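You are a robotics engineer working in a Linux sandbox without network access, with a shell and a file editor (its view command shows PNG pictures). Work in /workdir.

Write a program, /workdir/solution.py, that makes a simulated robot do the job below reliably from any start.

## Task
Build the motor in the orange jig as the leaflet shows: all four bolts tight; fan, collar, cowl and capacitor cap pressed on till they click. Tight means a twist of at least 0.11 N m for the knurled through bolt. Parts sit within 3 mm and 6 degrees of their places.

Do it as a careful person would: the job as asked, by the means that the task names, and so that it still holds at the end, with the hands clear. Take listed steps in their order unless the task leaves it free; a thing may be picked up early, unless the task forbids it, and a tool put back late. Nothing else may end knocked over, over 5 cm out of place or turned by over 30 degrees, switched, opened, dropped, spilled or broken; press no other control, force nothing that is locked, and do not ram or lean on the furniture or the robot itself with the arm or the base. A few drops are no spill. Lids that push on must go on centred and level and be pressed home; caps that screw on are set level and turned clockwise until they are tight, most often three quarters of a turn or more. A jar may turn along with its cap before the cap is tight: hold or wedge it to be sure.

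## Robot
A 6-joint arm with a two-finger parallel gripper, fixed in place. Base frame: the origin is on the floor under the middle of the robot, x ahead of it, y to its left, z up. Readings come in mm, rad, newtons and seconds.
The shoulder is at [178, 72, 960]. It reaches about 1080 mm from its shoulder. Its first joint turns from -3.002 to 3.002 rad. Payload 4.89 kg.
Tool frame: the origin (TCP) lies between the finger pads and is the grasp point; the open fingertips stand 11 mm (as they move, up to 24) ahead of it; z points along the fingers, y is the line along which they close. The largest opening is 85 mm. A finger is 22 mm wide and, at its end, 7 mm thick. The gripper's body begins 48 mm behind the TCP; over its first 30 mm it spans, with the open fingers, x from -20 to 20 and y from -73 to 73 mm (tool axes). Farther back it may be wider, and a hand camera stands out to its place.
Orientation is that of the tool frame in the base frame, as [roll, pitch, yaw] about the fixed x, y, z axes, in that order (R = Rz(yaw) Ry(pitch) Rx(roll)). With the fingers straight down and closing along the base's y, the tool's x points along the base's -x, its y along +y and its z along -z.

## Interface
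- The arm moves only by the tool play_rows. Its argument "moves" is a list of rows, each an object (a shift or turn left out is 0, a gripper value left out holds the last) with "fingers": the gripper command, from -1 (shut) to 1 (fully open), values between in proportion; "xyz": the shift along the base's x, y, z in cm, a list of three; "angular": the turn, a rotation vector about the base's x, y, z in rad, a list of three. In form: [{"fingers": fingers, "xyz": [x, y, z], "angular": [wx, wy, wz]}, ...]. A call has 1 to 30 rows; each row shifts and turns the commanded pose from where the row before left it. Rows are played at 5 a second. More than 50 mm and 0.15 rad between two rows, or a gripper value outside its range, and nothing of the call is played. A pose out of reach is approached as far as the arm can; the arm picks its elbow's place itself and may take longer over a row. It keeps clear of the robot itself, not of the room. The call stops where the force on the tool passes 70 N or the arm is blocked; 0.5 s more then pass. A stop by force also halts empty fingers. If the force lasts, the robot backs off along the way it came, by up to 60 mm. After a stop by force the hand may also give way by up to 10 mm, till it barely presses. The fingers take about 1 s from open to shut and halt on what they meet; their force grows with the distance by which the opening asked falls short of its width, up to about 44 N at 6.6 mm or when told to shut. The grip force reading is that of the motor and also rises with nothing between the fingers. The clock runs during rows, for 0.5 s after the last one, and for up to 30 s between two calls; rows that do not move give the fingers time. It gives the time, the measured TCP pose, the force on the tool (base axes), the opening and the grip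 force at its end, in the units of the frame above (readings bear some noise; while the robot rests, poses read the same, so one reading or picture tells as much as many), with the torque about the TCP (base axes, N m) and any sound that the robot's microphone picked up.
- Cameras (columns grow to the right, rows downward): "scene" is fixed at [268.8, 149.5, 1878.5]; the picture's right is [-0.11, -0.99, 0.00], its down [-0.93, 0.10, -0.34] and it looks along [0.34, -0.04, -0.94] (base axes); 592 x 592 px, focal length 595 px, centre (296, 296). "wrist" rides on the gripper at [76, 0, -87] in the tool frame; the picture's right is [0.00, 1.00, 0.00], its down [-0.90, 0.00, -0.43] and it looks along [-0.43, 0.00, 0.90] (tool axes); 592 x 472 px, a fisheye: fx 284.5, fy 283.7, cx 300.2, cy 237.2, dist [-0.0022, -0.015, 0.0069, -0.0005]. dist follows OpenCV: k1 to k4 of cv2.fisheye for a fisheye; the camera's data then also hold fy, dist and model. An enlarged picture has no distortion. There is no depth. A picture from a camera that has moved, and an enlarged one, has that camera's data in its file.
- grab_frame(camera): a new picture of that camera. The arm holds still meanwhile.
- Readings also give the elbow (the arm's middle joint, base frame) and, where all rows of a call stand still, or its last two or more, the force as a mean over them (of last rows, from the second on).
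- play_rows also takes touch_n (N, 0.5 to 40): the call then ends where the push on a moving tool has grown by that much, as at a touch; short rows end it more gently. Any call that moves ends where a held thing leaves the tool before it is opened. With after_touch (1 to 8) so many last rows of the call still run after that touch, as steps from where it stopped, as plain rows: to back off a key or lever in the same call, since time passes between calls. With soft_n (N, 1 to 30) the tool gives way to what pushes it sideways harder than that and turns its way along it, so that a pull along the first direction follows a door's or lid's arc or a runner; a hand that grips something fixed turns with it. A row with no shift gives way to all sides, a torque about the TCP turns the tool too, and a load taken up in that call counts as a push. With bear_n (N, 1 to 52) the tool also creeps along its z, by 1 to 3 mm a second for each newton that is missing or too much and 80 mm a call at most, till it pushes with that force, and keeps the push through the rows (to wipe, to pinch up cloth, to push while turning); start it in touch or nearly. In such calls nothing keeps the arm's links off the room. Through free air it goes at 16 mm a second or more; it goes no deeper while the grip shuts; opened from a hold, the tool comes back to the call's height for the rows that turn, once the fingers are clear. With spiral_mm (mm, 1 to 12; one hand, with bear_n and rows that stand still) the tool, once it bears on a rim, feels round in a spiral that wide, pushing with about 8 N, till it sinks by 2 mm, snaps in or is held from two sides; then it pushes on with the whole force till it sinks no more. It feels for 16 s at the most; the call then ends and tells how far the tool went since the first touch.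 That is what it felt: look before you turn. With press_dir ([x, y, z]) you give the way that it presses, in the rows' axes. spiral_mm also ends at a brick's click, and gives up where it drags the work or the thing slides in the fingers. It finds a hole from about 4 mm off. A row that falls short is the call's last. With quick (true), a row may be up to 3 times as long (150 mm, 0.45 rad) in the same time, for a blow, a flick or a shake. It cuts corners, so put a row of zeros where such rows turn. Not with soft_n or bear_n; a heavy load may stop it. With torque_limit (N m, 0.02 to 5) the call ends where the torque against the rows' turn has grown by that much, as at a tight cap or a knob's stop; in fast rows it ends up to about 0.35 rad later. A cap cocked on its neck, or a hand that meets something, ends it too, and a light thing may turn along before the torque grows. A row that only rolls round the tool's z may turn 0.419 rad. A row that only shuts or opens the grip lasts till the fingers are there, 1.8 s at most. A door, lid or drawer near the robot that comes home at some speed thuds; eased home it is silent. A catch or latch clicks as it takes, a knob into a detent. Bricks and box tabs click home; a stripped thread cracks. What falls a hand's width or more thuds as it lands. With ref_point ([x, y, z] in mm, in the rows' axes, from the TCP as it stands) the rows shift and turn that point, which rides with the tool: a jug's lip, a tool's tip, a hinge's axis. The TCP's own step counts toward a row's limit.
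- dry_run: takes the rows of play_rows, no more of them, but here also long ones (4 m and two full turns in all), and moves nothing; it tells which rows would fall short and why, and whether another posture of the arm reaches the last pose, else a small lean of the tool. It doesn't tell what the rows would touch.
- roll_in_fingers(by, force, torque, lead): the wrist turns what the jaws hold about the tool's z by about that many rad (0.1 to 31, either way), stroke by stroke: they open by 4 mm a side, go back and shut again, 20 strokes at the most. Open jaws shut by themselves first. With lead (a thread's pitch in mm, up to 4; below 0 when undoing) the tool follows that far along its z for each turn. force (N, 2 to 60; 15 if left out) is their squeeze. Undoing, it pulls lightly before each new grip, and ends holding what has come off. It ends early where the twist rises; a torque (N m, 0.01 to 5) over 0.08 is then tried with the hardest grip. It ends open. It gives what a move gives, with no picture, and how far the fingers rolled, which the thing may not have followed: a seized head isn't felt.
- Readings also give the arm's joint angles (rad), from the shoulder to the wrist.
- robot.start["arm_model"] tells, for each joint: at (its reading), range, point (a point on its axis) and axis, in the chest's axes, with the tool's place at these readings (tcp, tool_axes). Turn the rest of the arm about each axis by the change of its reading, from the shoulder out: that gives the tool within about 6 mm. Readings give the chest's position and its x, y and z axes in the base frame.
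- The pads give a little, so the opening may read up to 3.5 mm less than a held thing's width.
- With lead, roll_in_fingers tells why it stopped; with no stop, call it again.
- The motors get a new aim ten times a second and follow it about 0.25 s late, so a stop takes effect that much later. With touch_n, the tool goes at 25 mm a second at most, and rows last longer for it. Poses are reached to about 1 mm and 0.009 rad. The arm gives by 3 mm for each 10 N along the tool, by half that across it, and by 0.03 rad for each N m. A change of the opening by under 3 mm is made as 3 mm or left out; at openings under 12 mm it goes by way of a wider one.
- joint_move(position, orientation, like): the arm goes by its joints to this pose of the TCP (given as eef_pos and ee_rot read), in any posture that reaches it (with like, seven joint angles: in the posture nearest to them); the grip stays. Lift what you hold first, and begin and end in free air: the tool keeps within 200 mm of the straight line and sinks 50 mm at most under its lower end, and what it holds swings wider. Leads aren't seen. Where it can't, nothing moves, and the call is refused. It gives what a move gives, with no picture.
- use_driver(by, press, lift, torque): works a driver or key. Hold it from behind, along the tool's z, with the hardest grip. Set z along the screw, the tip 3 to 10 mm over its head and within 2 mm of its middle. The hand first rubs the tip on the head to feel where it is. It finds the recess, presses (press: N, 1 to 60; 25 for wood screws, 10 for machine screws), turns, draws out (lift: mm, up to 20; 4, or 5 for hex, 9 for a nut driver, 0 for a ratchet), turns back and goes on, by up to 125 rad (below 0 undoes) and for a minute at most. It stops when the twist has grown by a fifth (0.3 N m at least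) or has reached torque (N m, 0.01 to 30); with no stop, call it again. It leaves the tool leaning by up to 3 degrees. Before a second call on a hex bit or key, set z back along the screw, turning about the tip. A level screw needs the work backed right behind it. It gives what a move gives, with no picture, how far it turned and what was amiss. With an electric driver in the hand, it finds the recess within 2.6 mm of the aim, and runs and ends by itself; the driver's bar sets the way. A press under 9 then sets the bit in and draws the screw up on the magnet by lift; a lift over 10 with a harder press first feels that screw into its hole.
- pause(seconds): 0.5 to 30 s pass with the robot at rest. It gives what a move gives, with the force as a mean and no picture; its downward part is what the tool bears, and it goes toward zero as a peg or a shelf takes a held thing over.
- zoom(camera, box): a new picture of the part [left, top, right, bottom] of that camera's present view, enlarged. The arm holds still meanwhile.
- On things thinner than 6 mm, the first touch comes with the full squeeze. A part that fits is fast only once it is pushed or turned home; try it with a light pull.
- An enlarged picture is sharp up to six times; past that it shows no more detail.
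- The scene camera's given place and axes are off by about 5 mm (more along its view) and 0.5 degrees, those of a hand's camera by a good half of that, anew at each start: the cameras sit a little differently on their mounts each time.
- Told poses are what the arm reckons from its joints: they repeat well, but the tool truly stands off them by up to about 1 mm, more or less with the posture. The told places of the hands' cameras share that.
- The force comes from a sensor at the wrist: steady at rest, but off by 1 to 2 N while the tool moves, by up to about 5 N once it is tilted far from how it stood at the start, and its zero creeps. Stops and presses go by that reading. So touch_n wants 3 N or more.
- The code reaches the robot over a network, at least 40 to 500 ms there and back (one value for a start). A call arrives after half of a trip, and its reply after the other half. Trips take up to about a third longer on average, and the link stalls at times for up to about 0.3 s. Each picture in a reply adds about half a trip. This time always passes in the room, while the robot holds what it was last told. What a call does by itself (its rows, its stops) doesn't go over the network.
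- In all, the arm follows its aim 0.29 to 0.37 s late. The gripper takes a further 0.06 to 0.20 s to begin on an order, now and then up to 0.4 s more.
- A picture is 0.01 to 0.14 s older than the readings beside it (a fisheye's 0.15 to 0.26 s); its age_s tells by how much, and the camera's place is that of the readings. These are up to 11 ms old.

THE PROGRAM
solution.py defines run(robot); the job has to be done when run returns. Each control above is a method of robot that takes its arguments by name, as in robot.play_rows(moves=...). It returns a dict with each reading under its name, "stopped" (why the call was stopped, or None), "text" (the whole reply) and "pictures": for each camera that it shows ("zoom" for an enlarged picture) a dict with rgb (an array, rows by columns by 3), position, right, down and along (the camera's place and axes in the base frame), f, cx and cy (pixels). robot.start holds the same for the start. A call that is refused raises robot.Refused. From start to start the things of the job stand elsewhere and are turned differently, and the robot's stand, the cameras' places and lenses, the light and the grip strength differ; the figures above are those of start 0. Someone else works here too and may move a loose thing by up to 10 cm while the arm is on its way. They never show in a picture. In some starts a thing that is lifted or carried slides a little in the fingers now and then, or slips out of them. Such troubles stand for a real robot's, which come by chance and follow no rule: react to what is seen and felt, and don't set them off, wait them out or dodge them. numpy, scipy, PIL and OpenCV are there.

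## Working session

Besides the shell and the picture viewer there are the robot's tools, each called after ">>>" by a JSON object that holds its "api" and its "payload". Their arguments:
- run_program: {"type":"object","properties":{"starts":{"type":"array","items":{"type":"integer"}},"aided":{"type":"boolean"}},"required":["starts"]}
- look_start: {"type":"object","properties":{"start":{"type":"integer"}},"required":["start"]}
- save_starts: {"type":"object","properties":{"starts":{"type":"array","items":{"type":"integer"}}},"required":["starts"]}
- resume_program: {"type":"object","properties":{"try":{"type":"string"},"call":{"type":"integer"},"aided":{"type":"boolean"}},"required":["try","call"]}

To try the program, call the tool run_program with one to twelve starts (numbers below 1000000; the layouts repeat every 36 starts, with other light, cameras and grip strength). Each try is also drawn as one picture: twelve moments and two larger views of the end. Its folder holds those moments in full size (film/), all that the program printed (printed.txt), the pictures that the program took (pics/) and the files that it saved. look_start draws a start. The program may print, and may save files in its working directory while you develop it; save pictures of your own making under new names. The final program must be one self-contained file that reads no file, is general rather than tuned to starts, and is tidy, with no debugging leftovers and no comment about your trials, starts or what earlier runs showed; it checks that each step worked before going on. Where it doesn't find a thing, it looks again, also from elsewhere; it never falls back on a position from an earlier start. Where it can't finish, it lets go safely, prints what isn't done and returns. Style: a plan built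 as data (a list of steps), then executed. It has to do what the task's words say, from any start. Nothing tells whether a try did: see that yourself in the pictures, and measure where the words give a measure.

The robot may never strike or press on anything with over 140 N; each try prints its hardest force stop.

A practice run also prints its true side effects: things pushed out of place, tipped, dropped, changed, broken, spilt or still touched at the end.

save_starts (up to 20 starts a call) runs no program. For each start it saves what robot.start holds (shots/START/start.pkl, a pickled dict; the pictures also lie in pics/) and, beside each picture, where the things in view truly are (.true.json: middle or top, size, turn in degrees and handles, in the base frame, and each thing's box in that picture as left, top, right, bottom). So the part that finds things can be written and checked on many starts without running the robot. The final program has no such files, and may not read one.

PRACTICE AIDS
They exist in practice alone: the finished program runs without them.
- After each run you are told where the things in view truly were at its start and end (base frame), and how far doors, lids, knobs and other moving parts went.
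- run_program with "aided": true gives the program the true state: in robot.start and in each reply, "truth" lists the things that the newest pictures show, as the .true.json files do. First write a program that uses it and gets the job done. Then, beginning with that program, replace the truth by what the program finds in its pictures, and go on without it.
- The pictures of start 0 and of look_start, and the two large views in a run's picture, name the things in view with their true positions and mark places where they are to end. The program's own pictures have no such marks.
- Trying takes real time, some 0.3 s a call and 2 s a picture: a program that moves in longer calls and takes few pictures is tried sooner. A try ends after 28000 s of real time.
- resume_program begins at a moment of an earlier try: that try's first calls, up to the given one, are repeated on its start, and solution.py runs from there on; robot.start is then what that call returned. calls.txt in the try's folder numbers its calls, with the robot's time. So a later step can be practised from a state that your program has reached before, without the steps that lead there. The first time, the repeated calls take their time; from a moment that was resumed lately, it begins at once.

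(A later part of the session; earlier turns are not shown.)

>>> {"api": "run_program", "payload": {"starts": [294,299,304,312,28,29,30,31,32,33,34,35], "aided": false}}

```text
start 294: the program ran to its end; ended at 1163 s after 432 calls; force stops 0; side effects: none; picture: runs/046_start294/film.png
truly, at the start (base frame, mm): front end shield middle [212.0, 623.0, 749.0], turned -120.0 degrees; ball bearing middle [538.0, 416.0, 744.0], turned -101.0 degrees; teal motor stator middle [460.0, 667.0, 777.0], turned -75.0 degrees; motor rotor middle [485.0, 505.0, 766.0], turned -35.0 degrees; brass spacer sleeve middle [703.0, 152.0, 749.0], turned 98.0 degrees; ball bearing middle [598.0, 473.0, 744.0], turned 0.0 degrees; red fibre washer middle [653.0, 185.0, 755.0], turned -60.0 degrees; rear end shield middle [181.0, 879.0, 750.0], turned -136.0 degrees; white run capacitor middle [678.0, 409.0, 767.0], turned 16.0 degrees; knurled through bolt middle [711.0, 434.0, 790.0], turned -45.0 degrees; knurled through bolt middle [734.0, 412.0, 790.0], turned -45.0 degrees; knurled through bolt middle [757.0, 389.0, 790.0], turned -45.0 degrees; knurled through bolt middle [779.0, 366.0, 790.0], turned -45.0 degrees; white cooling fan middle [646.0, 318.0, 751.0], turned 29.0 degrees; black fan collar middle [583.0, 624.0, 744.0], turned 48.0 degrees; teal fan cowl middle [313.0, 746.0, 769.0], turned -21.0 degrees
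truly, at the end (base frame, mm): front end shield middle [495.0, 523.0, 783.0], turned -135.0 degrees; teal motor stator middle [503.0, 515.0, 819.0], turned -44.0 degrees; rear end shield middle [495.0, 523.0, 860.0], turned -135.0 degrees; white run capacitor middle [541.0, 479.0, 818.0], turned 105.0 degrees; knurled through bolt middle [542.0, 524.0, 824.0], turned -12.0 degrees; knurled through bolt middle [495.0, 570.0, 824.0], turned -4.0 degrees; knurled through bolt middle [449.0, 523.0, 824.0], turned 1.0 degrees; knurled through bolt middle [495.0, 477.0, 824.0], turned -45.0 degrees; white cooling fan middle [495.0, 523.0, 884.0], turned 59.0 degrees; teal fan cowl middle [495.0, 523.0, 882.0], turned -45.0 degrees; black capacitor cap middle [541.0, 479.0, 846.0], turned -49.0 degrees; motor leaflet middle [656.0, 771.0, 873.0], turned -41.0 degrees; washer rest middle [653.0, 185.0, 747.0], turned -60.0 degrees
The motor is built.

start 299: the program ran to its end; ended at 1191 s after 455 calls; force stops 0; side effects: none; picture: runs/046_start299/film.png
truly, at the start (base frame, mm): front end shield middle [343.0, 434.0, 749.0], turned 138.0 degrees; ball bearing middle [602.0, 446.0, 744.0], turned -52.0 degrees; teal motor stator middle [384.0, 652.0, 777.0], turned 165.0 degrees; motor rotor middle [830.0, 204.0, 760.0], turned 156.0 degrees; brass spacer sleeve middle [725.0, 445.0, 749.0], turned -13.0 degrees; ball bearing middle [494.0, 265.0, 744.0], turned -58.0 degrees; red fibre washer middle [541.0, 171.0, 755.0], turned -49.0 degrees; rear end shield middle [148.0, 683.0, 750.0], turned -151.0 degrees; white run capacitor middle [802.0, 324.0, 767.0], turned -115.0 degrees; knurled through bolt middle [711.0, 363.0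, 790.0], turned -45.0 degrees; knurled through bolt middle [734.0, 341.0, 790.0], turned -45.0 degrees; knurled through bolt middle [757.0, 318.0, 790.0], turned -45.0 degrees; knurled through bolt middle [779.0, 296.0, 790.0], turned -45.0 degrees; white cooling fan middle [629.0, 294.0, 751.0], turned 165.0 degrees; black fan collar middle [758.0, 402.0, 744.0], turned -143.0 degrees; teal fan cowl middle [327.0, 862.0, 769.0], turned -114.0 degrees
truly, at the end (base frame, mm): front end shield middle [495.0, 453.0, 783.0], turned 135.0 degrees; teal motor stator middle [503.0, 445.0, 819.0], turned -45.0 degrees; rear end shield middle [495.0, 453.0, 860.0], turned 135.0 degrees; white run capacitor middle [540.0, 408.0, 818.0], turned -25.0 degrees; knurled through bolt middle [541.0, 452.0, 824.0], turned -13.0 degrees; knurled through bolt middle [495.0, 499.0, 824.0], turned -11.0 degrees; knurled through bolt middle [448.0, 453.0, 824.0], turned -6.0 degrees; knurled through bolt middle [495.0, 406.0, 824.0], turned -49.0 degrees; white cooling fan middle [495.0, 453.0, 884.0], turned -180.0 degrees; teal fan cowl middle [495.0, 453.0, 882.0], turned -135.0 degrees; black capacitor cap middle [540.0, 408.0, 846.0], turned 0.0 degrees; motor leaflet middle [730.0, 647.0, 873.0], turned -47.0 degrees; washer rest middle [541.0, 171.0, 747.0], turned -49.0 degrees
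The motor is built.

start 304: the program ran to its end; ended at 1175 s after 424 calls; force stops 0; side effects: none; picture: runs/046_start304/film.png
truly, at the start (base frame, mm): front end shield middle [462.0, 487.0, 749.0], turned -75.0 degrees; ball bearing middle [702.0, 582.0, 744.0], turned -109.0 degrees; teal motor stator middle [516.0, 740.0, 777.0], turned -46.0 degrees; motor rotor middle [968.0, 493.0, 760.0], turned -12.0 degrees; brass spacer sleeve middle [830.0, 362.0, 749.0], turned 140.0 degrees; ball bearing middle [669.0, 304.0, 744.0], turned -118.0 degrees; red fibre washer middle [749.0, 267.0, 755.0], turned -74.0 degrees; rear end shield middle [304.0, 710.0, 750.0], turned -60.0 degrees; white run capacitor middle [718.0, 378.0, 767.0], turned 87.0 degrees; knurled through bolt middle [817.0, 470.0, 790.0], turned -45.0 degrees; knurled through bolt middle [840.0, 447.0, 790.0], turned -45.0 degrees; knurled through bolt middle [863.0, 425.0, 790.0], turned -45.0 degrees; knurled through bolt middle [885.0, 402.0, 790.0], turned -45.0 degrees; white cooling fan middle [650.0, 430.0, 751.0], turned 141.0 degrees; black fan collar middle [696.0, 496.0, 744.0], turned -104.0 degrees; teal fan cowl middle [367.0, 850.0, 769.0], turned 34.0 degrees
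truly, at the end (base frame, mm): front end shield middle [601.0, 559.0, 783.0], turned -45.0 degrees; teal motor stator middle [608.0, 551.0, 819.0], turned -45.0 degrees; rear end shield middle [600.0, 559.0, 860.0], turned -45.0 degrees; white run capacitor middle [645.0, 514.0, 818.0], turned -151.0 degrees; knurled through bolt middle [647.0, 558.0, 824.0], turned -16.0 degrees; knurled through bolt middle [601.0, 605.0, 824.0], turned 11.0 degrees; knurled through bolt middle [554.0, 559.0, 824.0], turned 17.0 degrees; knurled through bolt middle [600.0, 512.0, 824.0], turned -44.0 degrees; white cooling fan middle [601.0, 559.0, 884.0], turned 141.0 degrees; teal fan cowl middle [600.0, 559.0, 882.0], turned 45.0 degrees; black capacitor cap middle [645.0, 514.0, 846.0], turned 7.0 degrees; motor leaflet middle [805.0, 785.0, 873.0], turned -43.0 degrees; washer rest middle [749.0, 267.0, 747.0], turned -74.0 degrees
The motor is built.

start 312: the program ran to its end; ended at 1266 s after 420 calls; force stops 0; side effects: none; picture: runs/046_start312/film.png
truly, at the start (base frame, mm): front end shield middle [292.0, 499.0, 749.0], turned 134.0 degrees; ball bearing middle [453.0, 661.0, 744.0], turned -1.0 degrees; teal motor stator middle [344.0, 630.0, 777.0], turned -53.0 degrees; motor rotor middle [507.0, 535.0, 766.0], turned 144.0 degrees; brass spacer sleeve middle [675.0, 352.0, 749.0], turned -142.0 degrees; ball bearing middle [677.0, 541.0, 744.0], turned -39.0 degrees; red fibre washer middle [558.0, 243.0, 755.0], turned -47.0 degrees; rear end shield middle [141.0, 722.0, 750.0], turned -177.0 degrees; white run capacitor middle [559.0, 388.0, 767.0], turned -130.0 degrees; knurled through bolt middle [711.0, 434.0,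 790.0], turned -45.0 degrees; knurled through bolt middle [734.0, 412.0, 790.0], turned -45.0 degrees; knurled through bolt middle [756.0, 389.0, 790.0], turned -45.0 degrees; knurled through bolt middle [779.0, 367.0, 790.0], turned -45.0 degrees; white cooling fan middle [741.0, 236.0, 751.0], turned 78.0 degrees; black fan collar middle [507.0, 353.0, 744.0], turned 114.0 degrees; teal fan cowl middle [235.0, 871.0, 769.0], turned 134.0 degrees
truly, at the end (base frame, mm): front end shield middle [495.0, 523.0, 783.0], turned 135.0 degrees; teal motor stator middle [503.0, 515.0, 819.0], turned -46.0 degrees; rear end shield middle [495.0, 523.0, 860.0], turned 134.0 degrees; white run capacitor middle [539.0, 479.0, 818.0], turned -27.0 degrees; knurled through bolt middle [542.0, 523.0, 824.0], turned -14.0 degrees; knurled through bolt middle [495.0, 570.0, 824.0], turned -3.0 degrees; knurled through bolt middle [448.0, 524.0, 824.0], turned 1.0 degrees; knurled through bolt middle [495.0, 477.0, 824.0], turned -41.0 degrees; white cooling fan middle [495.0, 524.0, 884.0], turned 108.0 degrees; teal fan cowl middle [495.0, 523.0, 882.0], turned 135.0 degrees; black capacitor cap middle [539.0, 479.0, 846.0], turned 143.0 degrees; washer rest middle [558.0, 243.0, 747.0], turned -47.0 degrees; motor leaflet middle [644.0, 803.0, 873.0], turned -48.0 degrees
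The motor is built.

start 28: the program ran to its end; ended at 1163 s after 431 calls; force stops 0; side effects: none; picture: runs/046_start28/film.png
truly, at the start (base frame, mm): front end shield middle [366.0, 593.0, 749.0], turned -92.0 degrees; ball bearing middle [753.0, 367.0, 744.0], turned -47.0 degrees; teal motor stator middle [426.0, 793.0, 777.0], turned -111.0 degrees; motor rotor middle [961.0, 489.0, 760.0], turned 150.0 degrees; brass spacer sleeve middle [530.0, 512.0, 749.0], turned 174.0 degrees; ball bearing middle [657.0, 681.0, 744.0], turned 123.0 degrees; red fibre washer middle [593.0, 377.0, 755.0], turned -18.0 degrees; rear end shield middle [183.0, 809.0, 750.0], turned 127.0 degrees; white run capacitor middle [698.0, 455.0, 767.0], turned -15.0 degrees; knurled through bolt middle [747.0, 540.0, 790.0], turned -45.0 degrees; knurled through bolt middle [769.0, 518.0, 790.0], turned -45.0 degrees; knurled through bolt middle [792.0, 495.0, 790.0], turned -45.0 degrees; knurled through bolt middle [815.0, 472.0, 790.0], turned -45.0 degrees; white cooling fan middle [614.0, 531.0, 751.0], turned 73.0 degrees; black fan collar middle [517.0, 421.0, 744.0], turned 127.0 degrees; teal fan cowl middle [345.0, 976.0, 769.0], turned -35.0 degrees
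truly, at the end (base frame, mm): front end shield middle [530.0, 629.0, 783.0], turned -136.0 degrees; teal motor stator middle [539.0, 621.0, 819.0], turned -45.0 degrees; rear end shield middle [531.0, 630.0, 860.0], turned 134.0 degrees; white run capacitor middle [575.0, 584.0, 818.0], turned 90.0 degrees; knurled through bolt middle [577.0, 629.0, 824.0], turned -7.0 degrees; knurled through bolt middle [531.0, 676.0, 824.0], turned -5.0 degrees; knurled through bolt middle [484.0, 630.0, 824.0], turned 0.0 degrees; knurled through bolt middle [530.0, 583.0, 824.0], turned -44.0 degrees; white cooling fan middle [531.0, 629.0, 884.0], turned 43.0 degrees; teal fan cowl middle [531.0, 630.0, 882.0], turned -45.0 degrees; black capacitor cap middle [575.0, 584.0, 846.0], turned -127.0 degrees; washer rest middle [593.0, 377.0, 747.0], turned -18.0 degrees; motor leaflet middle [740.0, 857.0, 873.0], turned -49.0 degrees
The motor is built.

start 29: the program ran to its end; ended at 1316 s after 509 calls; force stops 0; side effects: none; picture: runs/046_start29/film.png
truly, at the start (base frame, mm): front end shield middle [423.0, 487.0, 749.0], turned 43.0 degrees; ball bearing middle [670.0, 686.0, 744.0], turned 41.0 degrees; teal motor stator middle [324.0, 611.0, 777.0], turned 148.0 degrees; motor rotor middle [576.0, 658.0, 760.0], turned 51.0 degrees; brass spacer sleeve middle [720.0, 428.0, 749.0], turned -84.0 degrees; ball bearing middle [852.0, 234.0, 744.0], turned -158.0 degrees; red fibre washer middle [705.0, 310.0, 755.0], turned -32.0 degrees; rear end shield middle [243.0, 831.0, 750.0], turned -93.0 degrees; white run capacitor middle [488.0, 426.0, 767.0], turned 70.0 degrees; knurled through bolt middle [711.0, 505.0, 790.0],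 turned -45.0 degrees; knurled through bolt middle [734.0, 483.0, 790.0], turned -45.0 degrees; knurled through bolt middle [756.0, 460.0, 790.0], turned -45.0 degrees; knurled through bolt middle [779.0, 437.0, 790.0], turned -45.0 degrees; white cooling fan middle [565.0, 517.0, 751.0], turned -155.0 degrees; black fan collar middle [590.0, 686.0, 744.0], turned 23.0 degrees; teal fan cowl middle [441.0, 831.0, 769.0], turned -39.0 degrees
truly, at the end (base frame, mm): front end shield middle [495.0, 594.0, 783.0], turned 46.0 degrees; teal motor stator middle [503.0, 586.0, 819.0], turned -44.0 degrees; rear end shield middle [495.0, 594.0, 860.0], turned -135.0 degrees; white run capacitor middle [541.0, 550.0, 818.0], turned 176.0 degrees; knurled through bolt middle [541.0, 595.0, 824.0], turned -7.0 degrees; knurled through bolt middle [494.0, 641.0, 824.0], turned -6.0 degrees; knurled through bolt middle [448.0, 594.0, 824.0], turned 34.0 degrees; knurled through bolt middle [495.0, 547.0, 824.0], turned -38.0 degrees; white cooling fan middle [495.0, 594.0, 884.0], turned 131.0 degrees; teal fan cowl middle [495.0, 594.0, 882.0], turned -45.0 degrees; black capacitor cap middle [541.0, 550.0, 846.0], turned -138.0 degrees; washer rest middle [705.0, 310.0, 747.0], turned -32.0 degrees; motor leaflet middle [711.0, 855.0, 873.0], turned -44.0 degrees
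cowl: the cowl is not where it was
cowl: a part slipped out of the fingers
The motor is built.

start 30: the program ran to its end; ended at 1277 s after 424 calls; force stops 0; side effects: none; picture: runs/046_start30/film.png
truly, at the start (base frame, mm): front end shield middle [411.0, 510.0, 749.0], turned -138.0 degrees; ball bearing middle [516.0, 348.0, 744.0], turned 155.0 degrees; teal motor stator middle [450.0, 682.0, 777.0], turned 72.0 degrees; motor rotor middle [897.0, 277.0, 760.0], turned 163.0 degrees; brass spacer sleeve middle [617.0, 297.0, 749.0], turned -127.0 degrees; ball bearing middle [620.0, 420.0, 744.0], turned 157.0 degrees; red fibre washer middle [706.0, 298.0, 755.0], turned -45.0 degrees; rear end shield middle [296.0, 614.0, 750.0], turned 105.0 degrees; white run capacitor middle [705.0, 379.0, 767.0], turned 62.0 degrees; knurled through bolt middle [782.0, 434.0, 790.0], turned -45.0 degrees; knurled through bolt middle [805.0, 412.0, 790.0], turned -45.0 degrees; knurled through bolt middle [827.0, 389.0, 790.0], turned -45.0 degrees; knurled through bolt middle [850.0, 366.0, 790.0], turned -45.0 degrees; white cooling fan middle [596.0, 641.0, 751.0], turned 158.0 degrees; black fan collar middle [889.0, 513.0, 744.0], turned -174.0 degrees; teal fan cowl middle [440.0, 883.0, 769.0], turned -117.0 degrees
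truly, at the end (base frame, mm): front end shield middle [565.0, 523.0, 783.0], turned -135.0 degrees; teal motor stator middle [573.0, 516.0, 819.0], turned -45.0 degrees; rear end shield middle [565.0, 523.0, 860.0], turned 45.0 degrees; white run capacitor middle [610.0, 479.0, 818.0], turned -178.0 degrees; knurled through bolt middle [612.0, 523.0, 824.0], turned -12.0 degrees; knurled through bolt middle [565.0, 570.0, 824.0], turned 4.0 degrees; knurled through bolt middle [519.0, 523.0, 824.0], turned 2.0 degrees; knurled through bolt middle [565.0, 477.0, 824.0], turned -47.0 degrees; white cooling fan middle [566.0, 523.0, 884.0], turned 172.0 degrees; teal fan cowl middle [565.0, 523.0, 882.0], turned -135.0 degrees; black capacitor cap middle [610.0, 479.0, 846.0], turned -150.0 degrees; washer rest middle [706.0, 298.0, 747.0], turned -45.0 degrees; motor leaflet middle [735.0, 733.0, 873.0], turned -46.0 degrees
rear shield: the rear shield is not where it was
The motor is built.

start 31: the program ran to its end; ended at 1287 s after 453 calls; force stops 0; side effects: none; picture: runs/046_start31/film.png
truly, at the start (base frame, mm): front end shield middle [212.0, 746.0, 749.0], turned 50.0 degrees; ball bearing middle [461.0, 617.0, 744.0], turned 112.0 degrees; teal motor stator middle [449.0, 760.0, 777.0], turned -128.0 degrees; motor rotor middle [629.0, 678.0, 760.0], turned -123.0 degrees; brass spacer sleeve middle [403.0, 434.0, 749.0], turned -173.0 degrees; ball bearing middle [636.0, 520.0, 744.0], turned 122.0 degrees; red fibre washer middle [759.0, 296.0, 755.0], turned -21.0 degrees; rear end shield middle [365.0, 551.0, 750.0], turned -40.0 degrees; white run capacitor middle [546.0, 458.0, 767.0], turned -82.0 degrees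; knurled through bolt middle [747.0, 470.0, 790.0], turned -45.0 degrees; knurled through bolt middle [769.0, 447.0, 790.0], turned -45.0 degrees; knurled through bolt middle [792.0, 425.0, 790.0], turned -45.0 degrees; knurled through bolt middle [814.0, 402.0, 790.0], turned -45.0 degrees; white cooling fan middle [743.0, 137.0, 751.0], turned -120.0 degrees; black fan collar middle [594.0, 601.0, 744.0], turned -105.0 degrees; teal fan cowl middle [414.0, 911.0, 769.0], turned 102.0 degrees
truly, at the end (base frame, mm): teal motor stator middle [538.0, 552.0, 819.0], turned -45.0 degrees; rear end shield middle [530.0, 560.0, 860.0], turned -45.0 degrees; white run capacitor middle [575.0, 515.0, 818.0], turned 8.0 degrees; knurled through bolt middle [577.0, 559.0, 824.0], turned 5.0 degrees; knurled through bolt middle [530.0, 606.0, 824.0], turned 15.0 degrees; knurled through bolt middle [483.0, 559.0, 824.0], turned 0.0 degrees; knurled through bolt middle [530.0, 513.0, 824.0], turned -43.0 degrees; white cooling fan middle [530.0, 560.0, 884.0], turned -75.0 degrees; teal fan cowl middle [530.0, 560.0, 882.0], turned 45.0 degrees; black capacitor cap middle [575.0, 515.0, 846.0], turned 80.0 degrees; motor leaflet middle [777.0, 793.0, 873.0], turned -43.0 degrees; washer rest middle [759.0, 296.0, 747.0], turned -21.0 degrees
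rotor upright in the rack: the rotor is not where it was
The motor is built.

start 32: the program ran to its end; ended at 1225 s after 435 calls; force stops 0; side effects: none; picture: runs/046_start32/film.png
truly, at the start (base frame, mm): front end shield middle [277.0, 464.0, 749.0], turned 62.0 degrees; ball bearing middle [442.0, 430.0, 744.0], turned -32.0 degrees; teal motor stator middle [362.0, 642.0, 777.0], turned 46.0 degrees; motor rotor middle [795.0, 238.0, 760.0], turned -128.0 degrees; brass spacer sleeve middle [360.0, 394.0, 749.0], turned 7.0 degrees; ball bearing middle [660.0, 204.0, 744.0], turned -132.0 degrees; red fibre washer middle [511.0, 204.0, 755.0], turned -11.0 degrees; rear end shield middle [194.0, 575.0, 750.0], turned 147.0 degrees; white run capacitor middle [839.0, 350.0, 767.0], turned -169.0 degrees; knurled through bolt middle [640.0, 434.0, 790.0], turned -45.0 degrees; knurled through bolt middle [663.0, 412.0, 790.0], turned -45.0 degrees; knurled through bolt middle [686.0, 389.0, 790.0], turned -45.0 degrees; knurled through bolt middle [708.0, 367.0, 790.0], turned -45.0 degrees; white cooling fan middle [481.0, 336.0, 751.0], turned 45.0 degrees; black fan collar middle [745.0, 133.0, 744.0], turned -99.0 degrees; teal fan cowl middle [242.0, 842.0, 769.0], turned 99.0 degrees
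truly, at the end (base frame, mm): front end shield middle [424.0, 524.0, 783.0], turned 45.0 degrees; teal motor stator middle [432.0, 515.0, 819.0], turned -45.0 degrees; rear end shield middle [425.0, 523.0, 860.0], turned 135.0 degrees; white run capacitor middle [469.0, 479.0, 818.0], turned -49.0 degrees; knurled through bolt middle [471.0, 523.0, 824.0], turned -5.0 degrees; knurled through bolt middle [425.0, 570.0, 824.0], turned -2.0 degrees; knurled through bolt middle [378.0, 524.0, 824.0], turned -2.0 degrees; knurled through bolt middle [424.0, 477.0, 824.0], turned -35.0 degrees; white cooling fan middle [425.0, 523.0, 884.0], turned 59.0 degrees; teal fan cowl middle [425.0, 523.0, 882.0], turned 45.0 degrees; black capacitor cap middle [469.0, 479.0, 846.0], turned 171.0 degrees; motor leaflet middle [693.0, 620.0, 873.0], turned -46.0 degrees; washer rest middle [511.0, 204.0, 747.0], turned -11.0 degrees
The motor is built.

start 33: the program ran to its end; ended at 1359 s after 459 calls; force stops 0; side effects: none; picture: runs/046_start33/film.png
truly, at the start (base frame, mm): front end shield middle [431.0, 582.0, 749.0], turned 178.0 degrees; ball bearing middle [622.0, 348.0, 744.0], turned 36.0 degrees; teal motor stator middle [521.0, 704.0, 777.0], turned -8.0 degrees; motor rotor middle [501.0, 429.0, 760.0], turned -82.0 degrees; brass spacer sleeve middle [956.0, 419.0, 749.0], turned -25.0 degrees; ball bearing middle [838.0, 341.0, 744.0], turned 44.0 degrees; red fibre washer middle [733.0, 328.0, 755.0], turned -61.0 degrees; rear end shield middle [279.0, 750.0, 750.0], turned -176.0 degrees; white run capacitor middle [803.0, 217.0, 767.0], turned -88.0 degrees; knurled through bolt middle [817.0, 470.0, 790.0],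 turned -45.0 degrees; knurled through bolt middle [840.0, 447.0, 790.0], turned -45.0 degrees; knurled through bolt middle [863.0, 424.0, 790.0], turned -45.0 degrees; knurled through bolt middle [885.0, 402.0, 790.0], turned -45.0 degrees; white cooling fan middle [690.0, 420.0, 751.0], turned -137.0 degrees; black fan collar middle [548.0, 359.0, 744.0], turned 165.0 degrees; teal fan cowl middle [409.0, 900.0, 769.0], turned 113.0 degrees
truly, at the end (base frame, mm): front end shield middle [601.0, 559.0, 783.0], turned 135.0 degrees; teal motor stator middle [609.0, 551.0, 819.0], turned -45.0 degrees; rear end shield middle [601.0, 559.0, 860.0], turned 135.0 degrees; white run capacitor middle [646.0, 514.0, 818.0], turned 46.0 degrees; knurled through bolt middle [648.0, 559.0, 824.0], turned -18.0 degrees; knurled through bolt middle [601.0, 606.0, 824.0], turned 2.0 degrees; knurled through bolt middle [554.0, 559.0, 824.0], turned 16.0 degrees; knurled through bolt middle [601.0, 512.0, 824.0], turned -49.0 degrees; white cooling fan middle [601.0, 559.0, 884.0], turned -137.0 degrees; teal fan cowl middle [601.0, 559.0, 882.0], turned 45.0 degrees; black capacitor cap middle [646.0, 514.0, 846.0], turned -133.0 degrees; washer rest middle [733.0, 328.0, 747.0], turned -61.0 degrees; motor leaflet middle [818.0, 780.0, 873.0], turned -46.0 degrees
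The motor is built.

start 34: the program ran to its end; ended at 1306 s after 434 calls; force stops 0; side effects: none; picture: runs/046_start34/film.png
truly, at the start (base frame, mm): front end shield middle [425.0, 423.0, 749.0], turned 170.0 degrees; ball bearing middle [860.0, 229.0, 744.0], turned 12.0 degrees; teal motor stator middle [445.0, 633.0, 777.0], turned -152.0 degrees; motor rotor middle [640.0, 632.0, 760.0], turned -120.0 degrees; brass spacer sleeve middle [713.0, 289.0, 749.0], turned 1.0 degrees; ball bearing middle [635.0, 428.0, 744.0], turned -17.0 degrees; red fibre washer middle [763.0, 201.0, 755.0], turned -53.0 degrees; rear end shield middle [177.0, 693.0, 750.0], turned 57.0 degrees; white run capacitor middle [569.0, 404.0, 767.0], turned 137.0 degrees; knurled through bolt middle [747.0, 399.0, 790.0], turned -45.0 degrees; knurled through bolt middle [769.0, 376.0, 790.0], turned -45.0 degrees; knurled through bolt middle [792.0, 354.0, 790.0], turned -45.0 degrees; knurled through bolt middle [814.0, 331.0, 790.0], turned -45.0 degrees; white cooling fan middle [555.0, 305.0, 751.0], turned -82.0 degrees; teal fan cowl middle [373.0, 864.0, 769.0], turned 112.0 degrees; black capacitor cap middle [682.0, 336.0, 747.0], turned 77.0 degrees
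truly, at the end (base frame, mm): front end shield middle [530.0, 489.0, 783.0], turned 135.0 degrees; teal motor stator middle [538.0, 481.0, 819.0], turned -44.0 degrees; rear end shield middle [530.0, 489.0, 860.0], turned 46.0 degrees; white run capacitor middle [575.0, 444.0, 818.0], turned -163.0 degrees; knurled through bolt middle [577.0, 489.0, 824.0], turned -10.0 degrees; knurled through bolt middle [530.0, 535.0, 824.0], turned 11.0 degrees; knurled through bolt middle [483.0, 489.0, 824.0], turned 21.0 degrees; knurled through bolt middle [530.0, 442.0, 824.0], turned -47.0 degrees; white cooling fan middle [530.0, 489.0, 884.0], turned -68.0 degrees; teal fan cowl middle [530.0, 489.0, 882.0], turned 45.0 degrees; black capacitor cap middle [575.0, 444.0, 846.0], turned -163.0 degrees; motor leaflet middle [778.0, 665.0, 873.0], turned -43.0 degrees; washer rest middle [763.0, 201.0, 747.0], turned -53.0 degrees
sleeve: the sleeve is not where it was
The motor is built.

start 35: the program ran to its end; ended at 1458 s after 542 calls; force stops 0; side effects: none; picture: runs/046_start35/film.png
truly, at the start (base frame, mm): front end shield middle [346.0, 577.0, 749.0], turned -106.0 degrees; ball bearing middle [723.0, 555.0, 744.0], turned -51.0 degrees; teal motor stator middle [475.0, 683.0, 777.0], turned -123.0 degrees; motor rotor middle [956.0, 401.0, 760.0], turned 2.0 degrees; brass spacer sleeve middle [613.0, 335.0, 749.0], turned -171.0 degrees; ball bearing middle [674.0, 379.0, 744.0], turned -103.0 degrees; red fibre washer middle [685.0, 299.0, 755.0], turned -46.0 degrees; rear end shield middle [254.0, 729.0, 750.0], turned -117.0 degrees; white run capacitor middle [923.0, 255.0, 767.0], turned 34.0 degrees; knurled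 through bolt middle [782.0, 434.0, 790.0], turned -45.0 degrees; knurled through bolt middle [805.0, 412.0, 790.0], turned -45.0 degrees; knurled through bolt middle [827.0, 389.0, 790.0], turned -45.0 degrees; knurled through bolt middle [850.0, 367.0, 790.0], turned -45.0 degrees; white cooling fan middle [781.0, 271.0, 751.0], turned 105.0 degrees; black fan collar middle [519.0, 316.0, 744.0], turned -133.0 degrees; teal fan cowl middle [480.0, 875.0, 769.0], turned 17.0 degrees
truly, at the end (base frame, mm): front end shield middle [566.0, 524.0, 783.0], turned -136.0 degrees; teal motor stator middle [574.0, 515.0, 819.0], turned -45.0 degrees; rear end shield middle [566.0, 524.0, 860.0], turned -136.0 degrees; white run capacitor middle [610.0, 479.0, 818.0], turned 58.0 degrees; knurled through bolt middle [612.0, 523.0, 824.0], turned -21.0 degrees; knurled through bolt middle [566.0, 570.0, 824.0], turned -4.0 degrees; knurled through bolt middle [519.0, 524.0, 824.0], turned 17.0 degrees; knurled through bolt middle [565.0, 477.0, 824.0], turned -62.0 degrees; white cooling fan middle [566.0, 523.0, 884.0], turned 120.0 degrees; teal fan cowl middle [566.0, 524.0, 882.0], turned -45.0 degrees; black capacitor cap middle [610.0, 479.0, 846.0], turned 17.0 degrees; washer rest middle [685.0, 299.0, 747.0], turned -46.0 degrees; motor leaflet middle [777.0, 707.0, 873.0], turned -48.0 degrees
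front bearing: the bearing is not where it was
rotor upright in the rack: a part slipped out of the fingers
rotor upright in the rack: a part slipped out of the fingers
capacitor: a part slipped out of the fingers
The motor is built.
```

```bash
cd /workdir; cmp solution.py old/built_046.py && echo "solution.py == built_046"
python3 - <<'E'
import cv2,numpy as np
tiles=[]
for s in (294,299,304,312,28,29,30,31,32,33,34,35):
    im=cv2.imread(f'/workdir/runs/046_start{s}/film.png')[600:1000]
    t=cv2.resize(np.hstack([im[:,120:520],im[:,800:1120]]),None,fx=.72,fy=.72,interpolation=cv2.INTER_AREA)
    cv2.putText(t,str(s),(4,22),0,.8,(0,255,255),2); tiles.append(t)
cv2.imwrite('/tmp/ends.png',np.vstack([np.hstack(tiles[k:k+3]) for k in range(0,12,3)]))
E
```

```text
solution.py == built_046
```

View /tmp/ends.png

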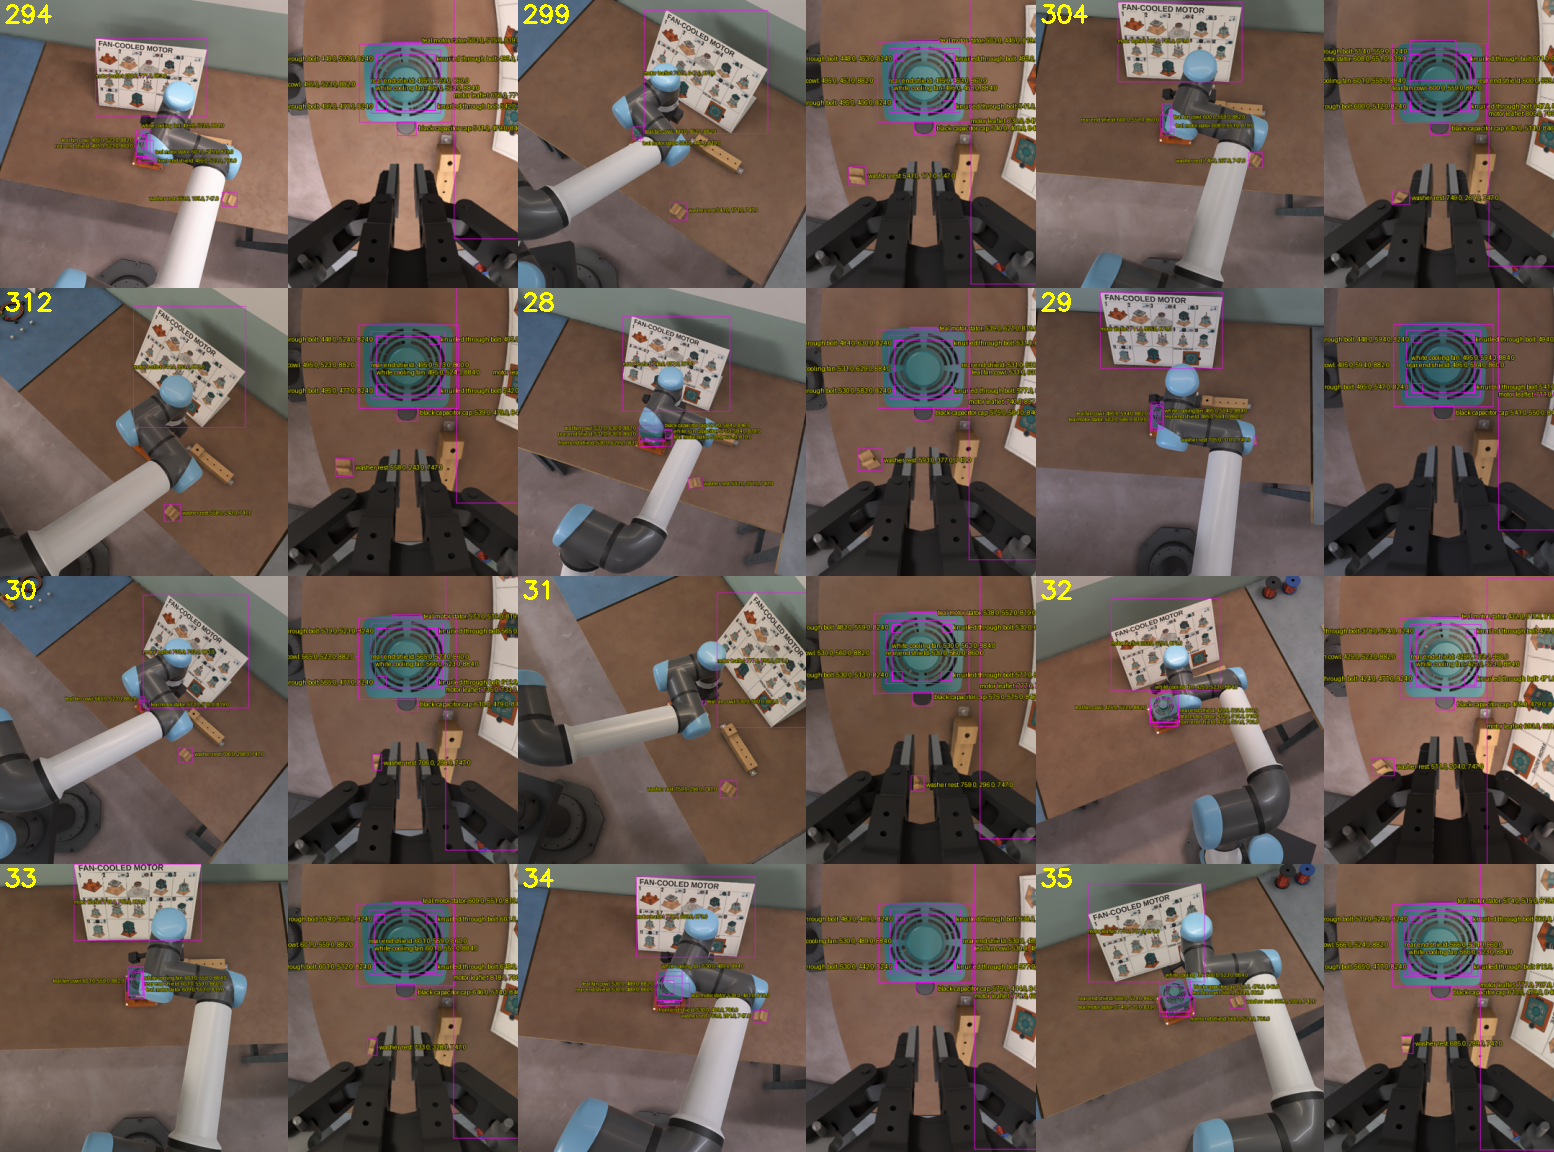

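```bash
cd /workdir && cmp solution.py old/built_046.py && echo same && wc -l solution.py && ls | head -50
```

```text
same
1893 solution.py
__pycache__
audit.py
ba0.py
ba1.py
build.py
colstat.py
data
dev.py
devrun.py
devsol.py
e40.py
e41.py
e42.py
ed.py
exp1.py
faults.json
geo.py
geo1.pkl
grip.pkl
he0.npy
lib0.py
mont.py
obs0.pkl
old
pics
refine.py
runs
rv.py
rz.py
s2.py
s3.py
s4.py
scan.py
shots
show.sh
sm.sh
solution.py
src
start0
t1.py
t10.py
t11.py
t12.py
t2.py
t20.py
t21.py
t22.py
t23.py
t24.py
```

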